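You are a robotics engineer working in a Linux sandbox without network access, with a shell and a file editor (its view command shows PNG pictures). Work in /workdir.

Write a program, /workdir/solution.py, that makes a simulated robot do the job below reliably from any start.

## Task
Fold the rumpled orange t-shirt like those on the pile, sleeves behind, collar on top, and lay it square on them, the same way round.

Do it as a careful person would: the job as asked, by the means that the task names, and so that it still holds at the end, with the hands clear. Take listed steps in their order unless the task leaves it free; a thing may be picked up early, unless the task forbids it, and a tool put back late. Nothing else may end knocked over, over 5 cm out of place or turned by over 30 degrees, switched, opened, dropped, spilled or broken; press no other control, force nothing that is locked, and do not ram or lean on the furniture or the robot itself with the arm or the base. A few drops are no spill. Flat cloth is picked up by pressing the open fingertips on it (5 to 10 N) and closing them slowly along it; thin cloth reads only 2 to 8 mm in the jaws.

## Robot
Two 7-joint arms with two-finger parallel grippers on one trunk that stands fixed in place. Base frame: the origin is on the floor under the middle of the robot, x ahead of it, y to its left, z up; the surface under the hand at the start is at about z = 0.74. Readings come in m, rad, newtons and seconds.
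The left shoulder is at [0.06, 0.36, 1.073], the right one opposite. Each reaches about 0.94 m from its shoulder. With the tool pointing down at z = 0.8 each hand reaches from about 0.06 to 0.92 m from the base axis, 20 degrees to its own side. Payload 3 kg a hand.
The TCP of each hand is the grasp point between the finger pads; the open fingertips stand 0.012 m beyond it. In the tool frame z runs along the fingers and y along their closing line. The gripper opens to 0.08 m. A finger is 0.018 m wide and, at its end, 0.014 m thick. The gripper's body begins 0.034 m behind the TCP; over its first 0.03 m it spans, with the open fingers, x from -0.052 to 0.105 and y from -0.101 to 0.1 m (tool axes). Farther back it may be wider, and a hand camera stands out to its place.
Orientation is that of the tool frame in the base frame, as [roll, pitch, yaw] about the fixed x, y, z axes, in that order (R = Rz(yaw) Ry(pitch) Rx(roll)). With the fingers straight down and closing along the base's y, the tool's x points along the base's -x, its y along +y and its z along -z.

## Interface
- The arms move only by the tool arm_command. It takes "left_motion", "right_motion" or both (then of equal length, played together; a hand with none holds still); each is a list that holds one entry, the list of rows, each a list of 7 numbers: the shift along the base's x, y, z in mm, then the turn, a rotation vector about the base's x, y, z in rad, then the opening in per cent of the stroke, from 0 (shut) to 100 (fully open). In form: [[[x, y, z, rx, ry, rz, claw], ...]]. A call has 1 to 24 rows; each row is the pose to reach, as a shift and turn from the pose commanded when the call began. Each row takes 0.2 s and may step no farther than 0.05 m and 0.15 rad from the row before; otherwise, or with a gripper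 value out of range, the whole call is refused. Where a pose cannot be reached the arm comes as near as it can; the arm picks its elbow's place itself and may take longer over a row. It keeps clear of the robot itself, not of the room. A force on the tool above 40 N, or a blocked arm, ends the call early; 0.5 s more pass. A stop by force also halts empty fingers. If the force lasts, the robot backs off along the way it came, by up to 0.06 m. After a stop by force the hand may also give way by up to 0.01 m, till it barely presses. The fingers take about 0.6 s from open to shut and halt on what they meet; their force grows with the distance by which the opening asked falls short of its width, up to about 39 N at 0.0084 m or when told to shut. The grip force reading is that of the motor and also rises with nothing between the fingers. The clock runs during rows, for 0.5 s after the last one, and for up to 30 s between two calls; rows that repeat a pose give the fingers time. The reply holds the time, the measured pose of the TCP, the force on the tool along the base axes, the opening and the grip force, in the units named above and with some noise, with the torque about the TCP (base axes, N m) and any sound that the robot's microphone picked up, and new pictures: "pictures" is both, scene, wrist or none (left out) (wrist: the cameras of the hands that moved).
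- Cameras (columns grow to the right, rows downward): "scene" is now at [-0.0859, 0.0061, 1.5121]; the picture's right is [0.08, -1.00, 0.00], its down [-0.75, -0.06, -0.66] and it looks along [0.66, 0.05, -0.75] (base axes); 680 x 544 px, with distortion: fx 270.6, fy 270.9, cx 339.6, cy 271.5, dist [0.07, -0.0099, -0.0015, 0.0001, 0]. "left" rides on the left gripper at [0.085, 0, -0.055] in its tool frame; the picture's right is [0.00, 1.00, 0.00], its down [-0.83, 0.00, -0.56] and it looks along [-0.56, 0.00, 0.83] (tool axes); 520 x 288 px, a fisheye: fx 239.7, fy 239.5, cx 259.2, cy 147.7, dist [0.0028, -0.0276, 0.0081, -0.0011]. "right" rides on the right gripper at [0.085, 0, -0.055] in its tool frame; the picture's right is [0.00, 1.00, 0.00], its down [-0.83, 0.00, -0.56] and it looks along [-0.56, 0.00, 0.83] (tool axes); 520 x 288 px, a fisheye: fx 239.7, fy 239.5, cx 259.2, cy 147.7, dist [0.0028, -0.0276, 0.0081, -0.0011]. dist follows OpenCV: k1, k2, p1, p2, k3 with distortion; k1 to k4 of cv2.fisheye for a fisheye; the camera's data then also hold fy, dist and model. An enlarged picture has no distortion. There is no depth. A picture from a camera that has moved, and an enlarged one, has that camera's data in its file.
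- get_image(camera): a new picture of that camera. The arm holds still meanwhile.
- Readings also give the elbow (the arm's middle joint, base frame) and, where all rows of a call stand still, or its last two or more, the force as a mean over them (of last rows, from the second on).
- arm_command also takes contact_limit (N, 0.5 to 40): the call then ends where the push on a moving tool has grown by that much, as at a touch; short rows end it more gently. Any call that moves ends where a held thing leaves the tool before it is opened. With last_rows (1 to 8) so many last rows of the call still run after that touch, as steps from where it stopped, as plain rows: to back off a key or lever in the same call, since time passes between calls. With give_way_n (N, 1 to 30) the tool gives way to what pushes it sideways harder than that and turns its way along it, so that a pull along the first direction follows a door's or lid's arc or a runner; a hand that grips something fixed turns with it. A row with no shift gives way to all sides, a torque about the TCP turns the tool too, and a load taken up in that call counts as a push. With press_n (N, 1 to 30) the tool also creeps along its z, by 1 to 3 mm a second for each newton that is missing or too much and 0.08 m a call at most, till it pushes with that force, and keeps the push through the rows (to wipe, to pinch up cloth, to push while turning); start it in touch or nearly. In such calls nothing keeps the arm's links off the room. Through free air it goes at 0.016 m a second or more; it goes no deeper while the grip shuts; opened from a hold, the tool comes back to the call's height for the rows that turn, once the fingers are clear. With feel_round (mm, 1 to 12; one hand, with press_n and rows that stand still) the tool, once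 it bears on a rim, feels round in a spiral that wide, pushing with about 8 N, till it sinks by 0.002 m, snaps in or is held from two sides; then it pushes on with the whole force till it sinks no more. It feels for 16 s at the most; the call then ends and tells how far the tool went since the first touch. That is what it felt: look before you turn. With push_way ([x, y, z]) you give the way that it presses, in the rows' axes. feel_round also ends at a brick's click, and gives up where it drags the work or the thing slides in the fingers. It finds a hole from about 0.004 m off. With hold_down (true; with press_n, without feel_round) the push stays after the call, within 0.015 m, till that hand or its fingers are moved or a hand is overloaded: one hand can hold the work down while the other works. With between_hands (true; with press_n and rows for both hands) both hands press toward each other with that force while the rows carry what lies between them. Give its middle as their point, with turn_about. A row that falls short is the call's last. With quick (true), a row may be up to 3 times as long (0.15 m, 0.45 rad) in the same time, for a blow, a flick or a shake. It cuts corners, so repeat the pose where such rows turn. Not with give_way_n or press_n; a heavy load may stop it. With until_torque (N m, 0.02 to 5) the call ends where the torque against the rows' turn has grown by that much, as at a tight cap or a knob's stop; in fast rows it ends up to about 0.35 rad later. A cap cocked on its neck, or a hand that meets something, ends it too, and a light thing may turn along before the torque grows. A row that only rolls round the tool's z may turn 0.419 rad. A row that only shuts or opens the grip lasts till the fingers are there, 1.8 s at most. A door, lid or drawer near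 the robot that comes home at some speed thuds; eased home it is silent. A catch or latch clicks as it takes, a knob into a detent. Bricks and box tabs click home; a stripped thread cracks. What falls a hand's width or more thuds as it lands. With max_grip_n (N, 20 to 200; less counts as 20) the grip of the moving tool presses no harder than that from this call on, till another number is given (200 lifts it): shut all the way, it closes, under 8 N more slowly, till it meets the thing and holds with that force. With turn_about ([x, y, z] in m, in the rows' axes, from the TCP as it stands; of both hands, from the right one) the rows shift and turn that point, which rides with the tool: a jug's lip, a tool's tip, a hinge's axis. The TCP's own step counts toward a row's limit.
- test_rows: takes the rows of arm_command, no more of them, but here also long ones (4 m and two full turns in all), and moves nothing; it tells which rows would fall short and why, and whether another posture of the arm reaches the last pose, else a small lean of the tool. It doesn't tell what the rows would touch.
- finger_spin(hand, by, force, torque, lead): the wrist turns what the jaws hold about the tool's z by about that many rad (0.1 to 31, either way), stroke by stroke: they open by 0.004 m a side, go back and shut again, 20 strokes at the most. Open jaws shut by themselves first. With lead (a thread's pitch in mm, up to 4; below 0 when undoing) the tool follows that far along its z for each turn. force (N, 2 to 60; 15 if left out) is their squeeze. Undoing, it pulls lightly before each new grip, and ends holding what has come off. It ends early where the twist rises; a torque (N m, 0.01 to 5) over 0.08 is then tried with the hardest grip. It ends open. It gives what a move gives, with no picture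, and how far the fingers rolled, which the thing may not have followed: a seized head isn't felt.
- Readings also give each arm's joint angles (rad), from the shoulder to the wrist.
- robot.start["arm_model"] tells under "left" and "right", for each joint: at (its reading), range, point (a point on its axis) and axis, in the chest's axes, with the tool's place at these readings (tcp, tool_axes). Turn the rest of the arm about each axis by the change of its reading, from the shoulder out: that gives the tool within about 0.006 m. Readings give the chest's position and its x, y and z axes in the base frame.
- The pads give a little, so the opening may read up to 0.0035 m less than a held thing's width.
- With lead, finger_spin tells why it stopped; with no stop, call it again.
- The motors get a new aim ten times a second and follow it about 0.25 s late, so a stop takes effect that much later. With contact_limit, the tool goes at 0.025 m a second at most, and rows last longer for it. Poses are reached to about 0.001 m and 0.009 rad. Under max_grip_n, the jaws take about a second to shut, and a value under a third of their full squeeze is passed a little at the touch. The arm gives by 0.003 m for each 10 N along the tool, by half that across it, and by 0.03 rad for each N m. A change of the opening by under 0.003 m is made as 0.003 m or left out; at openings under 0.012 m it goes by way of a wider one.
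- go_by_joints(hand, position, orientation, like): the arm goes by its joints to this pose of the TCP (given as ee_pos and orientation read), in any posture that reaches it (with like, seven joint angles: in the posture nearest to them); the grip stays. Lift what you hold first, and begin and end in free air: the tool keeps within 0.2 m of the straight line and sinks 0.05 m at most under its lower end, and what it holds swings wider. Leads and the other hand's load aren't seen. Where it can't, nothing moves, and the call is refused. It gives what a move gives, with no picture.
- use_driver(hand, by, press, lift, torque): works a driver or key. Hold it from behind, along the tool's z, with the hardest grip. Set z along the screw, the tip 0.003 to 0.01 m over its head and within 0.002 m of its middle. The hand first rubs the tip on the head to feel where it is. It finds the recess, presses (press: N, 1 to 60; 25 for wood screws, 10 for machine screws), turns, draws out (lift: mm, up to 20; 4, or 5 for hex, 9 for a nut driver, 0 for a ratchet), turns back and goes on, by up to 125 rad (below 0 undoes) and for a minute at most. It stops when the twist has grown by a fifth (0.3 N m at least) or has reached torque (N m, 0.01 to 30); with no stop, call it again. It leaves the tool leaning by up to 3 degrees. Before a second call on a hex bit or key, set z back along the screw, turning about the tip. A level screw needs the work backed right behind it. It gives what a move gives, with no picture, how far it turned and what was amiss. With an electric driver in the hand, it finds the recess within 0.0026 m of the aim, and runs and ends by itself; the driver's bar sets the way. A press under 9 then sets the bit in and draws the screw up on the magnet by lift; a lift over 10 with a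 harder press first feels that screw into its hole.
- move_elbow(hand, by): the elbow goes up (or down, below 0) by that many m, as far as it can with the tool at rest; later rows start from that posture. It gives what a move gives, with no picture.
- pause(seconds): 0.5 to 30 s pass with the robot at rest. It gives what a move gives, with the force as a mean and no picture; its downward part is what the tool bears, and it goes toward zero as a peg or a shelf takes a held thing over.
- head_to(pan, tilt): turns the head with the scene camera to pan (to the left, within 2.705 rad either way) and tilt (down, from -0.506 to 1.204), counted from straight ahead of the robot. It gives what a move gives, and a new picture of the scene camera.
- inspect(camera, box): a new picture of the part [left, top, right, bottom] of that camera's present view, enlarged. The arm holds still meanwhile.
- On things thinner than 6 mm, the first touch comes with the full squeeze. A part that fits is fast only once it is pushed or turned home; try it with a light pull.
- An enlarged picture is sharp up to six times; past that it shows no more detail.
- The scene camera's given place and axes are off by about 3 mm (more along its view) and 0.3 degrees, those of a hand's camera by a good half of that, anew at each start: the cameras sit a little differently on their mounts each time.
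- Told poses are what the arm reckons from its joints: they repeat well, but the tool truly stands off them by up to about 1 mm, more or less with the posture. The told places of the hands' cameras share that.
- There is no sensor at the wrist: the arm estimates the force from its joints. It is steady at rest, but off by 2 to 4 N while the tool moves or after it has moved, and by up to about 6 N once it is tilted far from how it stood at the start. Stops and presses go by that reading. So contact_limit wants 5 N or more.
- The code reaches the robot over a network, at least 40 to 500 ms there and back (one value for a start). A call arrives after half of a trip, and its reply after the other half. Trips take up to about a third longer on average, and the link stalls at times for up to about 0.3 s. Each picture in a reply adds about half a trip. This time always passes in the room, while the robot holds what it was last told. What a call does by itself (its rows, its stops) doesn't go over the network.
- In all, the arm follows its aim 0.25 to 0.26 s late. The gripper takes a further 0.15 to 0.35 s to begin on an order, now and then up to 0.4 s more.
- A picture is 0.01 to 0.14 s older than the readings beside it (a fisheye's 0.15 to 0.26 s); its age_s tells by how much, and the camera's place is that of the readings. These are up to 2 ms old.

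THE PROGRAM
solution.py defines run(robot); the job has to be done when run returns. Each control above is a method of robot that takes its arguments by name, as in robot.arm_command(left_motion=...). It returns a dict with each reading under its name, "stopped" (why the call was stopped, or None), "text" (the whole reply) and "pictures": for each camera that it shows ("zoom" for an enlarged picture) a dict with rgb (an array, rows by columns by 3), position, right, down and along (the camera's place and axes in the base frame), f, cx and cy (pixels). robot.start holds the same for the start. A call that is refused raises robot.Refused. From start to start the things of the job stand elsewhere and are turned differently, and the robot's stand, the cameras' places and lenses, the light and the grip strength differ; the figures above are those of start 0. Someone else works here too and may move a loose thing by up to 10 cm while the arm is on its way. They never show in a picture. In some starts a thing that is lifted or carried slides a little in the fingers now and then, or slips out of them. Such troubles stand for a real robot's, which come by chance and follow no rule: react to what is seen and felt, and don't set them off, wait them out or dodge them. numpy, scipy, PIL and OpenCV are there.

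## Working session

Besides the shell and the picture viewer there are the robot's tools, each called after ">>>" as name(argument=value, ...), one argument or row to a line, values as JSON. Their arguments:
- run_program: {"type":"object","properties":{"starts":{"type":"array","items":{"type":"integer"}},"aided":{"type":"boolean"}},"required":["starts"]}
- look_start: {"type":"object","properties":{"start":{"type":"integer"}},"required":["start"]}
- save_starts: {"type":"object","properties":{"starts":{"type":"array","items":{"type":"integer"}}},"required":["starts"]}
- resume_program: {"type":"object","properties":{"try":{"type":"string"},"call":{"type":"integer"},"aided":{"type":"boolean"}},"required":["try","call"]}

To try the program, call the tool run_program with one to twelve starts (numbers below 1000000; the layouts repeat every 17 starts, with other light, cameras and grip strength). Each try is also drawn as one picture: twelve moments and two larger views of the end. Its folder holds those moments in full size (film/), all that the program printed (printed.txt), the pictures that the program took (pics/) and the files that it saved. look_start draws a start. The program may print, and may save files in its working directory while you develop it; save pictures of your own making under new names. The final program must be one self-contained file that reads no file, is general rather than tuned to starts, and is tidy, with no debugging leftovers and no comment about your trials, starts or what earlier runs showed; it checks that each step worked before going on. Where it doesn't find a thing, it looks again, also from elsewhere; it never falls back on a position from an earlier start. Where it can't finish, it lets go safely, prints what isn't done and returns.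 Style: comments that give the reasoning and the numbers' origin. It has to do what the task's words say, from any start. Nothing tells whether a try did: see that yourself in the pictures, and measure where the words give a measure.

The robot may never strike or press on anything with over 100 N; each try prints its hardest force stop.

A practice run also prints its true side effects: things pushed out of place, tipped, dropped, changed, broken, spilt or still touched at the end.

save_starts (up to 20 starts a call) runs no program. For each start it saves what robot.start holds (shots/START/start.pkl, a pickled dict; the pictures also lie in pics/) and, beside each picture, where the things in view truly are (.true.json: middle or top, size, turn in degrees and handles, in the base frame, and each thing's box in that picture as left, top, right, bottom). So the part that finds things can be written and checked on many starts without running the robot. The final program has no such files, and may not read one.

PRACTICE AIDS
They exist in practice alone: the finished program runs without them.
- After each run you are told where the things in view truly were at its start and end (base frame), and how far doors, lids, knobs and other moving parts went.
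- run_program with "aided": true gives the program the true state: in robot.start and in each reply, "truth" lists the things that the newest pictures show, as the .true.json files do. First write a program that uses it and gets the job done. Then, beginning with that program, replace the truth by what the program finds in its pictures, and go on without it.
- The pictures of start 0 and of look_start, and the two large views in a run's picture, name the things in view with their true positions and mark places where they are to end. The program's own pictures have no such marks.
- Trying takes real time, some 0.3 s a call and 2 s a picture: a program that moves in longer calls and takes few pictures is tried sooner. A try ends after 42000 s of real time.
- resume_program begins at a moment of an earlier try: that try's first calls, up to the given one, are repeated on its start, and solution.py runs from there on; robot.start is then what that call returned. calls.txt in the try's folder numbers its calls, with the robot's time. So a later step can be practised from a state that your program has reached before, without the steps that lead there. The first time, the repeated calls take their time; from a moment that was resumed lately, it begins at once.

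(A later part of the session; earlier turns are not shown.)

```bash
cd /workdir; cat dev/c_hands.py
```

```text
# ---------------------------------------------------------------- the workplace

def choose_site(table, pile):
    """Where the flat shirt is to lie: a frame at its collar, with v toward the hem."""
    x, y, angle = (g.ravel() for g in np.meshgrid(table.near + np.arange(-0.005, 0.3, 0.01), np.arange(-0.15, 0.4, 0.01),
                                                  np.arange(-0.6, 0.61, 0.1)))

    def place(u, v):
        return np.stack([x + v * np.cos(angle) - u * np.sin(angle), y + v * np.sin(angle) + u * np.cos(angle)], -1)

    cost = 0.15 * abs(angle) + 0.15 * abs(y - 0.1) + 0.1 * x
    for u, v in CUT:
        room = table.room(place(u, LENGTH - v))
        cost += 0.2 * over(0.03 - room) + 10 * over(-0.005 - room) + 10 * over(0.05 - pile.beyond(place(u, LENGTH - v)))
    for hand in HANDS:
        def far(u, v):
            return stretch(hand, place(SIDE[hand] * u, v))

        # The hands work at the collar, shoulders and sleeves, and out to the hem and a little beyond.
        for u, v in ((0.07, 0.02), (0.125, 0.05), (0.26, 0.08)):
            cost += 10 * over(CRAMPED + 0.015 - far(u, v))
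        cost += 3 * over(far(0.125, 0.48) - 0.89) + over(far(0.14, 0.42) - 0.76) + 2 * over(far(-0.045, 0.11) - 0.76)
        cost += 10 * over(place(SIDE[hand] * 0.14, 0.42)[:, 0] + 0.15 - table.far)
        # A hand at a sleeve's tip spans 0.1 m to the side.
        beside = place(SIDE[hand] * 0.35, 0.11)
        cost += 1 * over(0.02 - pile.beyond(beside)) + 10 * over(beside[:, 1] + 0.04 - table.left)
    best = np.argmin(cost)
    DEV("site", x[best].round(3), y[best].round(3), angle[best].round(2), cost[best].round(3))  #DEV
    return Frame(np.array([x[best], y[best]]), float(angle[best]))


class Grip(NamedTuple):
    """A hand's pose with its open fingertips on the table, and the way into the cloth along its jaws."""
    pose: Pose
    inward: np.ndarray
    cost: float


class Worker:
    """Looking at the table, and picking up and putting down cloth."""

    def __init__(self, robot):
        self.arms = Arms(robot)
        self.eyes = Eyes(robot)
        self.table = find_table(self.eyes.scene)
        self.top = TOLD_TOP
        self.pile = None
        self.site = None

    def above(self, xy, height):
        """The TCP's place with the fingertips so high over the table."""
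        return at(xy, self.top + TIP + height)

    def park(self, hands=HANDS, first=()):
        """Raises the hands out of the scene camera's view, well away from the walls."""
        arms = self.arms
        aside = {"left": min(0.38, self.table.left - 0.17), "right": -0.38}
        last = {**arms.pose, **(first[-1] if first else {})}
        # Hands that are close together draw apart as they rise, and keep their lean till then.
        spread = 0.04 if dist(last["left"].pos, last["right"].pos) < 0.3 else 0.0
        rise = {h: arms.aim(h, at(last[h].pos + [0, SIDE[h] * spread, 0], max(last[h].pos[2] + spread, self.top + 0.16)),
                            claw=last[h].claw, lean=last[h].lean) for h in hands}
        parked = {h: arms.aim(h, [0.55, aside[h], self.top + 0.36], -SIDE[h] * 0.5, 45) for h in hands}
        if first or any(dist(parked[h].pos, arms.pose[h].pos) > 0.02 for h in hands):
            arms.move(*first, rise, parked)
        for hand in hands:
            arms.untwist(hand)

    # ------------------------------------------------------------ looking

    def survey(self):
        self.park()
        for pan in (-0.3, 0.3, None):
            wide = self.overview()
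            piles = [s for s in wide.shapes() if s.print_centre() is not None and s.fill() > 0.88]
            if piles:
                break
            if pan is None:
                raise GiveUp("no pile of folded shirts is in view")
            self.eyes.turn(pan)
        self.table = find_table(wide.cam)
        self.feel_table(wide)
        self.pile = self.measure_folded(piles[0].centre, self.top + 0.04)
        self.park(["right"])
        # A hand's camera is near and well mounted, so its view of the print corrects the scene camera.
        seen = self.eyes.enlarged(self.pile.top, self.pile.print_at - 0.1, self.pile.print_at + 0.1).shapes()
        if seen and seen[0].print_centre() is not None:
            self.eyes.offset += at(self.pile.print_at - seen[0].print_centre(), 0)
        self.site = choose_site(self.table, self.pile)
        DEV("survey", np.round(self.table, 3), self.top, self.eyes.offset.round(4))  #DEV

    def feel_table(self, wide):
        """Learns the table's height at a bare spot."""
        bare = ndimage.distance_transform_edt(~wide.orange) * wide.cell > 0.14
        bare &= (self.table.room(wide.xy) > 0.16) & (stretch("left", wide.xy) > CRAMPED + 0.05)
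        spots = wide.xy[bare]
        self.top = self.feel("left", spots[np.argmin(np.linalg.norm(spots - (0.55, 0.25), axis=1))], self.top)

    def feel(self, hand, xy, z):
        """The height of a top near z, by a touch as gentle as that on cloth."""
        arms = self.arms
        arms.move(*({hand: arms.aim(hand, at(xy, z + TIP + height), claw=45)} for height in (0.15, 0.025)))
        for _ in range(4):
            self.press([hand], 8, 10)
            if arms.force(hand) > 5:
                z = arms.pose[hand].pos[2] - TIP
                DEV("felt", z, arms.force(hand))  #DEV
                self.park([hand])
                return z
        raise GiveUp("the hand feels nothing where a top should be")

    def overview(self):
        t = self.table
        return Plan(self.eyes.take("scene"), self.top + 0.003, (t.near - 0.04, t.right), (t.far - 0.015, t.left), 0.004)

    def follow_pile(self, cam):
        """Notices from its print whether someone has moved the pile."""
        pile = self.pile
        plan = Plan(cam, pile.top, pile.print_at - 0.2, pile.print_at + 0.2, 0.003)
        pale = ndimage.binary_closing(ndimage.binary_fill_holes(plan.orange) & ~plan.orange, iterations=3)
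        labels, count = ndimage.label(pale)
        patches = [plan.xy[labels == k] for k in range(1, count + 1)]
        shifts = [p.mean(0) - pile.print_at for p in patches if len(p) * plan.cell**2 > 2 * PRINT_RADIUS**2]
        shift = min(shifts, key=np.linalg.norm, default=np.zeros(2))
        if 0.015 < np.linalg.norm(shift) < 0.13:
            DEV("PILE MOVED", shift)  #DEV
            self.pile = pile.moved(pile.frame._replace(origin=pile.frame.origin + shift))
            self.site = choose_site(self.table, self.pile)

    def beside_pile(self, plan):
        """The cells that the pile neither covers nor hides from this camera."""
        eye, corners = plan.cam["position"], self.pile.corners(0.012)
        cast = eye[:2] + (corners - eye[:2]) * (eye[2] - plan.z) / (eye[2] - self.pile.top)
        return ~plan.inside(np.vstack([corners, cast]))

    def look(self):
        """The shirt's outline on the table."""
        for pan in (-0.3, 0.3, None):
            wide = self.overview()
            self.follow_pile(wide.cam)
            shapes = wide.shapes(self.beside_pile(wide))
            if shapes:
                plan = self.eyes.enlarged(wide.z, shapes[0].points.min(0) - 0.04, shapes[0].points.max(0) + 0.04)
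                shapes = plan.shapes(self.beside_pile(plan) & (self.table.room(plan.xy) > -0.04))
            if shapes:
                KEEP("look", cam=plan.cam, lo=plan.low, hi=plan.xy[-1, -1], site=tuple(self.site))  #DEV
                return shapes[0]
            if pan is not None:
                self.eyes.turn(pan)
        raise GiveUp("the shirt isn't on the table")

    def viewpoints(self, hand, xy, z, asides=(0.0,)):
        """Poses with the hand's camera 0.38 m over a point, or so far aside of that; none if out of reach."""
        now = self.arms.pose[hand].yaw
        options = [(math.inf, [])]
        for yaw in now + np.arange(-3.6, 3.7, 0.2):
            for slant in (0.0, 0.2, 0.4):
                # The part of the view that the fingers leave free looks 0.42 rad off the tool's axis.
                pose = Pose(np.zeros(3), yaw, -way(yaw) * (0.42 - slant), 100)
                pos = at(xy - way(yaw) * 0.38 * math.tan(slant), z + 0.38) - pose.rotation().apply([0.085, 0, -0.055])
                poses = [pose.shifted(pos + at(normal(way(yaw)) * aside, 0)) for aside in asides]
                if all(reaches(hand, p.pos, p.lean) and wrist_room(hand, p.pos, yaw) > 0.3 and self.table.clears(p)
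                       and stretch(hand, p.pos) > CRAMPED for p in poses):
                    options.append((abs(yaw - now) + 6 * slant, poses))
        return min(options, key=lambda o: o[0])[1]

    def look_down(self, hand, xy, z, asides=(0.0,)):
        poses = self.viewpoints(hand, xy, z, asides)
        if not poses:
            raise Mishap("a hand's camera can't be brought over the cloth")
        cams = []
        for pose in poses:
            # The repeated pose lets the arm settle, since the picture is older than the reading.
            self.arms.move({hand: pose}, {hand: pose})
            cams.append(self.eyes.take(hand))
        return cams

    def measure_folded(self, xy, top):
        """Measures a folded shirt near xy from two sides; the parallax of its print gives its height."""
        cams = self.look_down("right", xy, top, (-0.05, 0.05))
        KEEP("folded", cam=cams[0], cams=cams, lo=xy - 0.2, hi=xy + 0.2)  #DEV

        def nearest(shapes):
            shape = min(shapes, key=lambda s: dist(s.centre, xy), default=None)
            if shape is None or shape.print_centre() is None:
                raise Mishap("no print shows on top of the folded shirt")
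            return shape

        eyes = np.array([cam["position"] for cam in cams])
        rays = [nearest(Plan(cam, top, xy - 0.22, xy + 0.22).shapes()).print_centre() - cam["position"][:2] for cam in cams]
        scale = (eyes[1] - eyes[0])[:2] @ (rays[0] - rays[1]) / dist(*rays)**2
        top = eyes[:, 2].mean() - scale * (eyes[:, 2].mean() - top)
        plans = [Plan(cam, top, xy - 0.22, xy + 0.22) for cam in cams]
        shape = nearest(plans[0].shapes(ndimage.binary_fill_holes(plans[1].orange)))
        frame, size = shape.box()
        # The print lies toward the fold, so the collar is at the other end.
        print_at = shape.print_centre()
        frame = frame._replace(angle=min(frame.angle + np.arange(4) * math.pi / 2,
                                         key=lambda a: way(a) @ (print_at - frame.origin)))
        frame = frame._replace(angle=wrap(frame.angle))
        size = np.ptp(frame.own(shape.rim), axis=0)
        DEV("folded", frame.origin.round(3), round(math.degrees(frame.angle), 1), size.round(3), "top", round(top, 3), "print", frame.own(print_at).round(3), "fill", round(shape.fill(), 3), "juts", Folded(frame, size, 0, 0, shape).juts().round(3), _PILE[0])  #DEV
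        return Folded(frame, size, float(top), print_at, shape)

    # ------------------------------------------------------------ handling cloth

    def grips(self, hand, spot, turn=0.0, askew=1.6, rise=0.0):
        """The ways for a hand to pinch at a spot, best first.

        The jaws close toward the cloth, one fingertip on it and one just off its edge; at most
        `askew` rad off that line where reach or walls demand it. The wrist keeps room for `turn`.
        """
        found = []
        for off in np.arange(-1.5, 1.6, 0.3):
            # Across a pointed tip, the fingers must stand farther in to find cloth under them.
            xy = spot.xy + spot.inward * (0.016 + (0.014 if spot.pointed else -0.004) * abs(math.sin(off)))
            if abs(off) > askew + 0.01 or stretch(hand, xy) < CRAMPED - 0.02 or self.table.room(xy) < 0.005:
                continue
            closing = heading(spot.inward) + off
            for yaw in closing + (np.arange(-3, 4) + 0.5) * math.pi:
                if min(wrist_room(hand, xy, yaw), wrist_room(hand, xy, yaw + turn)) < 0.55:
                    continue
                # Only a lean about the closing line keeps both fingertips down; the camera's side has less room.
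                ahead = way(yaw) @ outward(hand, xy) > 0
                lean = lean_to_reach(hand, self.above(xy, rise), way(yaw) * (1 if ahead else -1), 0.33 if ahead else 0.6)
                if lean is None:
                    continue
                size = np.linalg.norm(lean)
                pose = Pose(self.above(xy, rise + tilt_rise(size)), yaw, lean, 45)
                if self.table.clears(pose) and self.clears_pile(pose):
                    cost = abs(off) + 2 * size + 0.1 * abs(yaw + turn + SIDE[hand] * 0.7)
                    found.append(Grip(pose, way(closing) * math.cos(off), cost))
        return sorted(found, key=lambda g: g.cost)

    def clears_pile(self, pose):
        """The underside of the gripper's body is hardly higher over the table than the pile is."""
        under = pose.body()[::2]
        rim = np.vstack([np.linspace(a, b, 8) for a in under for b in under])
        return not ((self.pile.beyond(rim[:, :2]) < 0.005) & (rim[:, 2] < self.pile.top)).any()

    def grip_pair(self, spots, **options):
        """The best grips of both hands at two spots, the left hand at the left one; None if there are none."""
        spots = sorted(spots, key=lambda s: -s.xy[1])
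        lefts, rights = (self.grips(hand, spot, **options) for hand, spot in zip(HANDS, spots))
        pairs = sorted(((a, b) for a in lefts for b in rights), key=lambda p: p[0].cost + p[1].cost)
        return next((dict(zip(HANDS, pair)) for pair in pairs if apart(pair[0].pose, pair[1].pose)), None)

    def press(self, hands, force, rows=4):
        self.arms.move({**{h: self.arms.pose[h] for h in hands}, "rows": rows}, press_n=force, push_way=[0, 0, -1])

    def pinch(self, grips, thick=0.003):
        """Takes hold of the cloth. A hand that comes up empty tries once more, farther in."""
        if not grips:
            raise Mishap("the cloth is out of the hands' reach")
        arms = self.arms
        high = {h: g.pose.shifted(UP * 0.13) for h, g in grips.items()}
        self.close_on(grips, thick, {h: arms.aim(h, p.pos, p.yaw, p.claw, p.lean) for h, p in high.items()})
        for hand, grip in grips.items():
            if not arms.holds(hand):
                DEV("   REPINCH", hand)  #DEV
                again = grip._replace(pose=grip.pose.shifted(at(grip.inward * 0.008, 0)))
                self.close_on({hand: again}, thick, {hand: again.pose.shifted(UP * (thick + 0.025)), "rows": 4})
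        self.check_held(grips)

    def close_on(self, grips, thick, approach):
        """Presses the open fingertips on the cloth with 8 N and closes them along it."""
        arms = self.arms

        def raised(height):
            return {h: g.pose.shifted(UP * height) for h, g in grips.items()}

        arms.move(approach, raised(thick + 0.025), {**raised(thick + 0.004), "rows": 2})
        self.press(grips, 8)
        if min(arms.force(h) for h in grips) < 5:
            self.press(grips, 8)
        felt = {h: arms.pose[h].pos[2] - g.pose.pos[2] for h, g in grips.items()}
        DEV("   thickness", {h: round(1000 * float(v), 1) for h, v in felt.items()}, {h: round(float(g.cost), 2) for h, g in grips.items()})  #DEV
        # Jaws that shut while they bear on the bare table jam, so there the push is taken off first.
        ready = {h: arms.pose[h].shifted(UP * (0.003 if felt[h] < 0.0007 else 0)) for h in grips}
        # Going inward while closing, the outer finger does most of the travel and the cloth stays put.
        shut = {h: ready[h].shifted(at(g.inward * 0.009, 0))._replace(claw=0) for h, g in grips.items()}
        arms.move(*([ready] if min(felt.values()) < 0.0007 else []), {**shut, "rows": 4}, {**shut, "rows": 4})
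        if any(arms.reading[h + "_grip_force"] < 5 for h in grips):
            arms.move({h: arms.pose[h] for h in grips})

    def carry(self, *stages):
        """Moves with cloth in the jaws, and checks that it is still there."""
        self.arms.move(*stages)
        self.check_held([h for h in HANDS if h in stages[-1]])

    def check_held(self, hands):
        if not all(self.arms.holds(h) for h in hands):
            raise Mishap("the cloth isn't in the jaws")

    def let_go(self, hands, sweep=(0.0, 0.0), rise=0.02):
        """Opens just wide enough to free the cloth, waits for the fingers, and parks."""
        opened = {h: self.arms.pose[h].shifted(UP * 0.0025)._replace(claw=35) for h in hands}
        swept = {h: p.shifted(at(sweep, rise)) for h, p in opened.items()}
        self.park(hands, [opened, {**opened, "rows": 4}, {**swept, "rows": 3}])
```

```bash
cd /workdir; sed -n 1,420p dev/d_job.py
```

```text
# ---------------------------------------------------------------- the job

BITE = 0.034         # cloth that a pinch gathers from the edge: the 16 mm inset and half of the opening
HANG = 0.392         # the strip's length under the fingertips: the shirt's at the shoulders, less most of a bite
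HALF_HOLD = 0.074    # half of the least distance at which two upright hands clear each other
SPLAY = 0.28         # hands that lean apart by this angle leave room between the arms and keep the strip's sides shut
ROUNDING = 0.006     # a folded shirt's rounded edges lie this much wider and longer than its top is seen


class Job(Worker):
    def __init__(self, robot):
        super().__init__(robot)
        self.attempts = VAR["attempts"]
        self.faults = []
        self.home = None     # where the pile belongs, while it is slid away
        self.rise = None     # the pile's height over the table, as felt
        self.loaded = False  # whether the shirt may lie on the pile

    # ------------------------------------------------------------ unfolding

    def spread_out(self):
        """Gets the shirt flat and face down at the site, collar toward the robot; three or four rounds mostly do."""
        done, failed = [], []
        for _ in range(24):
            shape = self.look()
            flat = shape.flat_frame()
            in_place = flat is not None and self.at_site(flat)
            if in_place and shape.print_centre() is None:
                return shape, flat
            kind, grips, turn = ("rope", None, 0) if in_place else self.choose_hold(shape, done, failed)
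            DEV("HOLD", kind, round(turn, 2), "face up" if in_place else "")  #DEV
            try:
                if grips:
                    self.pinch(grips, 0.004 if kind == "hem" else 0.008)
                    self.lay_flat(kind, turn)
                elif in_place:
                    # It lies face up. The wearer's left side must come to the right hand, where a rope's held end goes.
                    kind = self.lay_rope(shape.edge(flat, -1, SLEEVE_V))
                else:
                    # After a failure, another side of the cloth is tried.
                    kind = self.lay_rope(self.true_tip(shape, way(2.0 * (failed.count("rope") // 2))))
                done, failed = done + [kind], []
            except Mishap as mishap:
                DEV("MISHAP", mishap)  #DEV
                failed.append(kind)
                laid = self.recover()
                if laid:
                    done, failed = done + [laid], []
        raise GiveUp("the shirt could not be spread out")

    def at_site(self, frame):
        return abs(wrap(frame.angle - self.site.angle - math.pi)) < 0.3 and dist(frame.place([0, LENGTH]), self.site.origin) < 0.07

    def choose_hold(self, shape, done, failed):
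        """The best two-handed hold that the outline offers, its grips and the turn that squares it; else a rope."""
        across = normal(way(self.site.angle))
        ends = [shape.tip(across), shape.tip(-across)]
        holds = [("hem", shape.hem_corners() if done[-3:] != ["hem"] * 3 else None)]
        if done[-1:] == ["rope"]:
            holds.append(("ends", ends))
        elif done[-1:] == ["ends"] or done[-2:] == ["ends", "sleeves"]:
            # The ends were a sleeve and the opposite hem corner. The other sleeve hung lowest and now lies
            # farthest out; of the two ends, its fellow is the one farther from it.
            far = shape.tip(way(self.site.angle))
            holds.append(("sleeves", [far, max(ends, key=lambda end: dist(end.xy, far.xy))]))
        for kind, spots in holds:
            if spots is None or failed.count(kind) > 1:
                continue
            line = unit(spots[0].xy - spots[1].xy)
            turn = wrap(heading(across) - heading(line if line[1] > 0 else -line))
            # With one hand behind the other, the arms would meet.
            grips = self.grip_pair(spots, turn=turn) if abs(line[1]) > 0.3 else None
            if grips:
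                return kind, grips, turn
        return "rope", None, 0

    def true_tip(self, shape, toward):
        """The cloth's tip on one side. The scene camera casts high folds over it, so a hand's camera looks too."""
        plan = shape.plan
        xy = shape.tip(toward).xy - toward * 0.05
        hand = next((h for h in HANDS if self.viewpoints(h, xy, self.top)), None)
        if hand is None:
            return shape.tip(toward)
        cam = self.look_down(hand, xy, self.top)[0]
        KEEP("tip", cam=cam, lo=xy - 0.2, hi=xy + 0.2)  #DEV
        top_view = Plan(cam, plan.z, plan.low, plan.xy[-1, -1] + plan.cell / 2)
        unseen = ~top_view.seen | (np.linalg.norm(plan.xy - xy, axis=-1) > 0.14)
        return (plan.shapes(shape.mask & (top_view.orange | unseen)) or [shape])[0].tip(toward)

    def lay_rope(self, spot, rise=0.0):
        """Hangs the shirt from one point and lays it out in a line, which puts the point farthest from it at the other end."""
        options = [(grip.cost + (1.5 if hand == "right" else 0), hand, grip)
                   for hand in HANDS for grip in self.grips(hand, spot, rise=rise)[:1]]
        if not options:
            raise Mishap("the cloth's tip is out of reach")
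        _, hand, grip = min(options, key=lambda o: o[0])
        DEV("ROPE", hand, spot.xy.round(3), spot.inward.round(2))  #DEV
        self.park([h for h in HANDS if h != hand])
        self.pinch({hand: grip}, 0.02 if rise else 0.01)
        return self.trail(hand, rise)

    def trail(self, hand, rise=0.0):
        """Lays what one hand holds across the site, the held end to the right; tells what that makes of it.

        The shirt hangs about 0.5 m long. The right hand stays clear of the left arm, so it only makes a heap.
        """
        arms, site = self.arms, self.site
        now = arms.pose[hand].pos
        # Cloth on the pile is lifted nearly free first, so as not to drag the top shirt along.
        self.carry({hand: arms.aim(hand, at(now, max(now[2], self.top + (0.45 if rise else 0.15))))})
        end = next((u for u in np.arange(-0.23, 0.2, 0.02) if self.pile.beyond(site.place([u, 0.15])) > (0.14 if rise else 0.08)), 0.2)
        starts = np.arange(0.28 if hand == "left" else 0.0, 0, -0.02)
        start = next((u for u in starts if in_reach(hand, self.above(site.place([u, 0.15]), 0.53))), 0.0)
        path = [(start, 0.53), (start - 0.06, 0.42), (end + 0.06, 0.05), (end, 0.02)]
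        self.carry(*({hand: arms.aim(hand, self.above(site.place([u, 0.15]), height))} for u, height in path))
        self.let_go([hand])
        return "rope" if hand == "left" else "heap"

    def lay_flat(self, kind, turn):
        """Hangs the shirt between both hands and draws it out on the site, so that friction smooths it."""
        arms, site = self.arms, self.site
        yaw = {h: arms.pose[h].yaw + turn for h in HANDS}
        width = dist(arms.pose["left"].pos, arms.pose["right"].pos)

        def line(v, height, lean=(0.0, 0.0)):
            return {h: arms.aim(h, self.above(site.place([SIDE[h] * width / 2, v]), height), yaw[h], lean=lean) for h in HANDS}

        def out_to(v, height):
            lines = [line(v - back, height) for back in np.arange(0, 0.15, 0.01)]
            return next((poses for poses in lines if all(in_reach(h, poses[h].pos) for h in HANDS)), lines[-1])

        self.carry({h: arms.aim(h, arms.pose[h].pos + UP * 0.12) for h in HANDS})
        # Each path starts with the lower end just free and slants down, dragging it some 5 cm.
        if kind == "hem":
            back = -way(site.angle)
            path = [line(0.15, 0.46), line(-0.06, 0.44, back * 0.5), line(0.35, 0.06), line(LENGTH - 0.024, 0.012)]
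        else:
            self.carry(line(0.25, 0.42))
            width = 0.56
            arms.try_move({**line(0.25, 0.42), "step": 0.01}, contact_limit=6)
            self.check_held(HANDS)
            width = dist(arms.pose["left"].pos, arms.pose["right"].pos) - 0.012
            path = [line(0.25, 0.42), out_to(0.47, 0.38), line(0.14, 0.05), line(0.09, 0.012)]
        self.carry(*path)
        self.let_go(HANDS)

    def recover(self):
        """Parks the hands after a miss, slip or stop. Cloth that still hangs is laid down first; tells as what."""
        arms = self.arms
        hanging = [h for h in HANDS if arms.holds(h) and arms.pose[h].pos[2] > self.top + 0.1][:1]
        try:
            self.let_go([h for h in HANDS if h not in hanging])
            return self.trail(hanging[0], self.rise if self.home else 0.0) if hanging else None
        except Mishap:
            self.free_hands()
            return None

    def free_hands(self):
        """Opens and parks one hand at a time, so that neither is in the other's way."""
        for hand in 2 * sorted(HANDS, key=lambda h: -self.arms.pose[h].pos[2]):
            try:
                self.let_go([hand])
            except Mishap:
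                self.arms.raise_elbow(hand)

    # ------------------------------------------------------------ folding

    def fold_in(self, hand, spot, frame, lying, line, arch):
        """Carries the side's edge from a spot to the mirror image of where it lay flat; the side follows it."""
        arms = self.arms
        grips = self.grips(hand, spot, askew=0.9)
        self.pinch(grips and {hand: grips[0]})
        u, v = frame.own(lying.xy)
        start, end = arms.pose[hand].pos[:2], frame.place([math.copysign(1, u) * (2 * line - (abs(u) - BITE)), v])
        arc = [self.above(start + (end - start) * (1 - math.cos(t)) / 2, 0.003 + 0.003 * t + arch * dist(start, end) * math.sin(t))
               for t in np.linspace(0, math.pi, 8)[1:]]
        self.carry(*({hand: arms.aim(hand, pos)} for pos in arc))
        self.let_go([hand])
        return self.look()

    def fold_sides(self, flat, frame):
        """Folds both sides onto the back, each first at the hem and then by its sleeve; returns the strip's outline."""
        shape = flat
        for hand in HANDS:
            side = -SIDE[hand]
            edge = shape.edge(frame, side, VAR["hem_v"])
            shape = self.fold_in(hand, edge, frame, edge, VAR["hem_line"], 0.5)
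            # That has drawn the sleeve some 2 cm toward the hem.
            shape = self.fold_in(hand, shape.edge(frame, side, SLEEVE_V - VAR["drawn"]), frame, flat.edge(frame, side, SLEEVE_V), VAR["line"], 0.33)
        widths = np.array([[abs(frame.own(shape.edge(frame, side, v).xy)[0]) for v in np.linspace(0.03, 0.38, 8)] for side in (-1, 1)])
        DEV("strip", (widths * 1000).round().astype(int).tolist())  #DEV
        self.require(np.ptp(widths, axis=1).max() < 0.032 and abs(widths.sum(0).max() - self.pile.size[0]) < 0.035,
                     "the sides aren't folded straight")
        return shape

    def bar(self, frame, u, v, height, half=HALF_HOLD, splay=SPLAY, back=0.0, tilt=(0.0, 0.0)):
        """Both hands' poses side by side, the jaws closing along v; tilt sets the left one ahead and higher."""
        poses = {}
        for hand in HANDS:
            side = SIDE[hand]
            yaw = frame.angle - side * math.pi / 2
            pos = self.above(frame.place([u + side * half, v + side * tilt[0] / 2]), height + side * tilt[1] / 2)
            poses[hand] = self.arms.aim(hand, pos, yaw, lean=way(yaw) * splay - way(frame.angle) * back)
        return poses

    def lift_strip(self, strip, frame):
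        """Hangs the strip from its shoulders; returns the frame under the hands and half of their distance."""
        # The folding may have bent the strip, so the axis is taken anew from its collar half.
        middles = [(strip.edge(frame, 1, v).xy + strip.edge(frame, -1, v).xy) / 2 for v in (0.37, 0.35, 0.33, 0.2, 0.16, 0.12)]
        axis = Frame(np.mean(middles[:3], 0), heading(np.mean(middles[3:], 0) - np.mean(middles[:3], 0)))
        uv = axis.own(strip.rim)
        # Close to the shoulders' corners, the pinches take in the folded sides too, which would else swing open.
        half = max(HALF_HOLD, np.ptp(uv[uv[:, 1] < 0, 0]) / 2 - VAR["inset"])
        v = np.mean([uv[abs(uv[:, 0] - u) < 0.005, 1].min() for u in (half, -half)])
        self.pinch(self.grip_pair([Spot(axis.place([u, v]), way(axis.angle), False) for u in (half, -half)], askew=0.0), 0.007)
        DEV("lift", round(half, 3), round(v, 3), round(wrap(axis.angle - frame.angle - math.pi), 3), [self.arms.gap(h) for h in HANDS])  #DEV
        under = Frame(axis.place([0, v + 0.26]), axis.angle)
        # Going toward the hem peels the strip off the table. Drawn apart, the shoulders take the sag out of the front.
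        taut = half + VAR["spread"] / 2
        self.carry(self.bar(under, 0, -0.2, 0.1, half, 0.0), self.bar(under, 0, -0.11, 0.27, half, SPLAY * 0.7),
                   self.bar(under, 0, 0, self.rise + HANG + 0.025, taut))
        for hand in HANDS:
            self.arms.raise_elbow(hand)
        return under, taut

    def hem_offset(self, under):
        """How far to the left the hanging strip's lower end is, once it has stopped swinging."""
        self.arms.move({**self.arms.pose, "rows": 4})
        shape = self.look()
        # The outline is cast back from the table onto the upright plane through the hands.
        eye = shape.plan.cam["position"]
        near, rim = under.own(eye[:2]), under.own(shape.rim)
        share = near[1] / (near[1] - rim[:, 1])
        u, z = near[0] + share * (rim[:, 0] - near[0]), eye[2] + share * (shape.plan.z - eye[2])
        low = u[z < z.min() + 0.08]
        DEV("lower end", round((low.min() + low.max()) / 2, 3), "width", round(np.ptp(low), 3), "z", round(z.min() - self.top, 3))  #DEV
        self.check_held(HANDS)
        self.require(np.ptp(low) < self.pile.size[0] + 0.04, "a side of the strip has swung open")
        return (low.min() + low.max()) / 2

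    def fold_onto_pile(self, strip, frame):
        """Draws the hem half out on the pile and lays the collar half over it."""
        under, half = self.lift_strip(strip, frame)
        hanging = self.rise + HANG + 0.025
        # Unequal bites hang the strip askew. Raising a hand moves the hem about 1.5 times as far to its side.
        tilt = np.clip(-self.hem_offset(under) / 2, -0.012, 0.012)
        self.carry(self.bar(under, 0, 0, hanging, half, tilt=(0, tilt)))
        aside = -self.hem_offset(under)
        SNAP(self, under)  #DEV
        pile = self.pile.frame
        self.loaded = True
        above = self.bar(pile, aside, 0.085, hanging, half, tilt=(0, tilt))
        self.carry(above, {**above, "rows": 3})
        REL(self, "hang")  #DEV
        # This path drags the hem a little, which smooths that half and leaves it 0.187 m beyond the third point.
        path = ((0.075, HANG, 0.0), (VAR["hem"] - 0.14, 0.33, 0.2), (VAR["hem"] - 0.187, 0.3, 0.25), (VAR["hem"] - 0.2, 0.22, 0.25))
        self.carry(*({**self.bar(pile, aside * height / HANG, v, self.rise + height, half, back=back, tilt=(0, tilt)), "step": 0.03}
                     for v, height, back in path))
        REL(self, "drawn")  #DEV
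        # The collar half swings over on an arc about the fold.
        radius = 0.171
        self.carry(*(self.bar(pile, 0, VAR["land"] - radius * (1 - math.sin(t)), self.rise + 0.022 + 0.15 * math.cos(t), half, back=0.25,
                              tilt=(tilt * math.sin(t), tilt * math.cos(t))) for t in np.linspace(0, math.pi / 2, 5)))
        REL(self, "landed")  #DEV
        # The sweep unrolls what the jaws had gathered.
        self.let_go(HANDS, sweep=way(pile.angle) * 0.03, rise=VAR["rise"])
        REL(self, "end")  #DEV

    def check_on_pile(self):
        """The outline tells what overhangs the pile, and the print whether the shirt lies back from an edge."""
        pile = self.pile
        c = pile.frame.origin; KEEP("endraw", cam=self.eyes.enlarged(0.79, c - 0.16, c + 0.16).cam)  #DEV
        laid = self.measure_folded(pile.frame.origin, pile.top + 0.02)
        uv = pile.frame.own(laid.shape.rim)
        off = pile.frame.own(laid.print_at) - pile.frame.own(pile.print_at)
        DEV("laid", "low", uv.min(0).round(3), "high", uv.max(0).round(3), "off", off.round(3), "top", round(laid.top - pile.top, 3))  #DEV
        self.require(laid.top > pile.top + 0.008 and pile.beyond(laid.shape.rim).max() < 0.025 and abs(off).max() < 0.02,
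                     "the shirt doesn't lie square on the pile")

    # ------------------------------------------------------------ the pile

    def fence(self, frame, side, bend, gap=0.0, height=0.0):
        """The right hand's pose with its open fingers along the foot of the pile, to push it toward that side of u.

        Both fingers bear alike when they stand off the middle by the path's bend times the square
        of the pile's friction radius, 8 cm. The lean keeps the gripper's body over the shirts.
        """
        lean = 0.15 if side > 0 else 0.45
        xy = frame.place([-side * (self.pile.size[0] / 2 + ROUNDING + TIP + gap), side * 0.08**2 * bend])
        return Pose(self.above(xy, 0.003 + height + tilt_rise(lean)), frame.angle + math.pi / 2, side * normal(way(frame.angle)) * lean, 100)

    def loading_place(self, strip):
        """Where both hands can work over the pile: where it is, or the nearest place that it can be slid to."""
        home = self.pile.frame

        def cost(length, bend):
            frame = home.slid(length, length * bend)
            pile = self.pile.moved(frame)
            far = stretch("left", frame.place([HALF_HOLD, 0.085]))
            # Up to 0.76 m the left hand reaches with its splay alone; beyond that it has to lean more and more.
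            total = 0.25 * length + 0.03 * abs(length * bend) + 0.02 * (length > 0) + over(far - 0.76) + 5 * over(far - 0.82)
            total += 0.3 * over(abs(frame.angle - 0.15) - 0.43)
            total += 5 * over(VAR["near"] - stretch("right", frame.place([-HALF_HOLD, -0.12])))
            total += 5 * over(0.03 - self.table.room(pile.corners()).min())
            for share in np.linspace(0, 1, 4) if length else []:
                passing = self.pile.moved(home.slid(share * length, share * length * bend))
                total += 5 * over(0.04 - passing.beyond(strip.rim).min())
                for side in (1, -1):
                    pose = self.fence(passing.frame, side, bend)
                    total += 5 * over(0.33 - stretch("right", pose.pos)) + (not reaches("right", pose.pos, pose.lean))
            return total

        options = [(0.0, 0.0)] + [(length, bend) for length in np.arange(0.06, 0.41, 0.02) for bend in np.arange(-4.5, 4.6, 0.5)]
        length, bend = min(options, key=lambda o: cost(*o))
        DEV("loading", round(length, 2), bend, round(cost(length, bend), 3), "far", stretch("left", home.slid(length, length * bend).place([HALF_HOLD, 0.085])).round(3))  #DEV
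        return home.slid(length, length * bend)

    def slide_pile(self, goal):
        """Pushes the pile to a frame, always square to its side, since a slanting push slips."""
        start = self.pile.frame
        length = dist(start.origin, goal.origin)
        if length < 0.02:
            return
        side = np.sign(start.own(goal.origin)[0])
        bend = wrap(goal.angle - start.angle) / length
        curve = interpolate.CubicHermiteSpline([0, 1], [start.origin, goal.origin],
                                               [side * normal(way(f.angle)) * length for f in (start, goal)])
        frames = [Frame(curve(s), heading(-side * normal(curve(s, 1)))) for s in np.linspace(0, 1, 9)]

        def pose(frame, *offsets):
            return {"right": self.fence(frame, side, bend, *offsets)}

        self.arms.move(pose(start, 0.025, 0.15), pose(start, 0.025, 0.03), {**pose(start, 0.025), "rows": 2})
        self.arms.move({**pose(start), "step": 0.012}, *({**pose(f), "step": 0.02} for f in frames[1:]),
                       pose(goal), pose(goal, 0.025), pose(goal, 0.025, 0.12))
        self.pile = self.pile.moved(goal)

    def measure_pile(self):
        self.pile = self.measure_folded(self.pile.frame.origin, self.pile.top)

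    def fetch_pile(self, strip):
        """The left hand seldom reaches the pile where it stands, so the pile comes nearer for the last fold."""
        self.measure_pile()
        self.home = self.pile.frame
        self.slide_pile(self.loading_place(strip))
        if self.pile.frame is not self.home:
            self.measure_pile()
        self.rise = self.feel("right", self.pile.frame.origin, self.pile.top) - self.top

    def return_pile(self):
        if self.home is not None:
            self.slide_pile(self.home)
            self.home = None
        self.park()

    def take_off_pile(self):
        """Lifts a badly laid shirt off the pile: by what hangs down to the table, else by its collar."""
        pile = self.pile
        wide = self.overview()
        fallen = [shape for shape in wide.shapes(self.beside_pile(wide)) if shape.area > 0.015]
        if fallen:
            self.lay_rope(fallen[0].tip(unit(fallen[0].centre - pile.frame.origin)), 0.001)
        else:
            self.lay_rope(Spot(pile.frame.place([0, 0.07]), -way(pile.frame.angle), False), self.rise)
        self.loaded = False
        self.measure_pile()

    # ------------------------------------------------------------ the whole job

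    def require(self, good, fault):
        """A fault starts the job anew; in the last attempt it is only noted."""
        if not good:
            DEV("FAULT", fault)  #DEV
            if self.attempts > 0:
                raise Mishap(fault)
            self.faults.append(fault)

    def attempt(self):
        if self.loaded:
            self.take_off_pile()
        self.return_pile()
        shape, frame = self.spread_out()
        DEV("FLAT", self.arms.reading["t"])  #DEV
        strip = self.fold_sides(shape, frame)
        self.fetch_pile(strip)
        self.fold_onto_pile(strip, frame)
        self.check_on_pile()

    def do(self):
        self.survey()
        while True:
            self.attempts -= 1
            try:
                return self.attempt()
            except Mishap as mishap:
                DEV("RESTART", mishap)  #DEV
                self.recover()
                if self.attempts == 0:
                    raise


VAR = {}


def REL(job, name):  #DEV
    if not _TRUTH[0] or not _PILE[0]: return  #DEV
    t = _TRUTH[0]; xy, yaw, _ = _PILE[0][0]; f = Frame(np.array(xy), math.radians(yaw + 90))  #DEV
    DEV("REL", name, [(*f.own(np.array(q[:2])).round(3).tolist(), round(q[2] - 0.782, 3)) for q in t["own_corners"] + [t["neck"]]], "top", t["top_z"], _PILE[0])  #DEV


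def SNAP(job, under):  #DEV
    uv = project(job.eyes.scene, [at(under.place([d, 0]), z) for d in (-0.17, 0.17) for z in (0.77, 1.24)])  #DEV
    KEEP("raw", cam=job.arms.robot.inspect(camera="scene", box=[int(v) for v in np.r_[np.maximum(uv.min(0), 0), uv.max(0)]])["pictures"]["zoom"])  #DEV


def VARY(k):  #DEV
    return dict(spread=(0.008, 0.016)[k % 2], **(dict(hem_line=0.086, line=0.091), dict(hem_line=0.091, line=0.096))[k // 2 % 2])  #DEV


VAR.update(attempts=1, hem_v=0.045, hem_line=0.088, line=0.094, drawn=0.022, inset=0.022, spread=0.014, hem=0.082, land=0.066, rise=0.02, near=0.29)  #DEV
```

```bash
cd /workdir; sed -n '421,$p' dev/d_job.py
```

```text
def run(robot):
    k = layout(robot)  #DEV
    VAR.update(VARY(k))  #DEV
    DEV(k, VAR)  #DEV
    job = Job(robot)
    try:
        job.do()
    except (Mishap, GiveUp) as reason:
        print("Not done:", reason)
        DEV("NOT DONE", reason)  #DEV
        job.free_hands()
    try:
        job.return_pile()
    except Mishap as reason:
        print("Not done: the pile isn't back in its place:", reason)
        job.free_hands()
    for fault in job.faults:
        print("Not done neatly:", fault)
```

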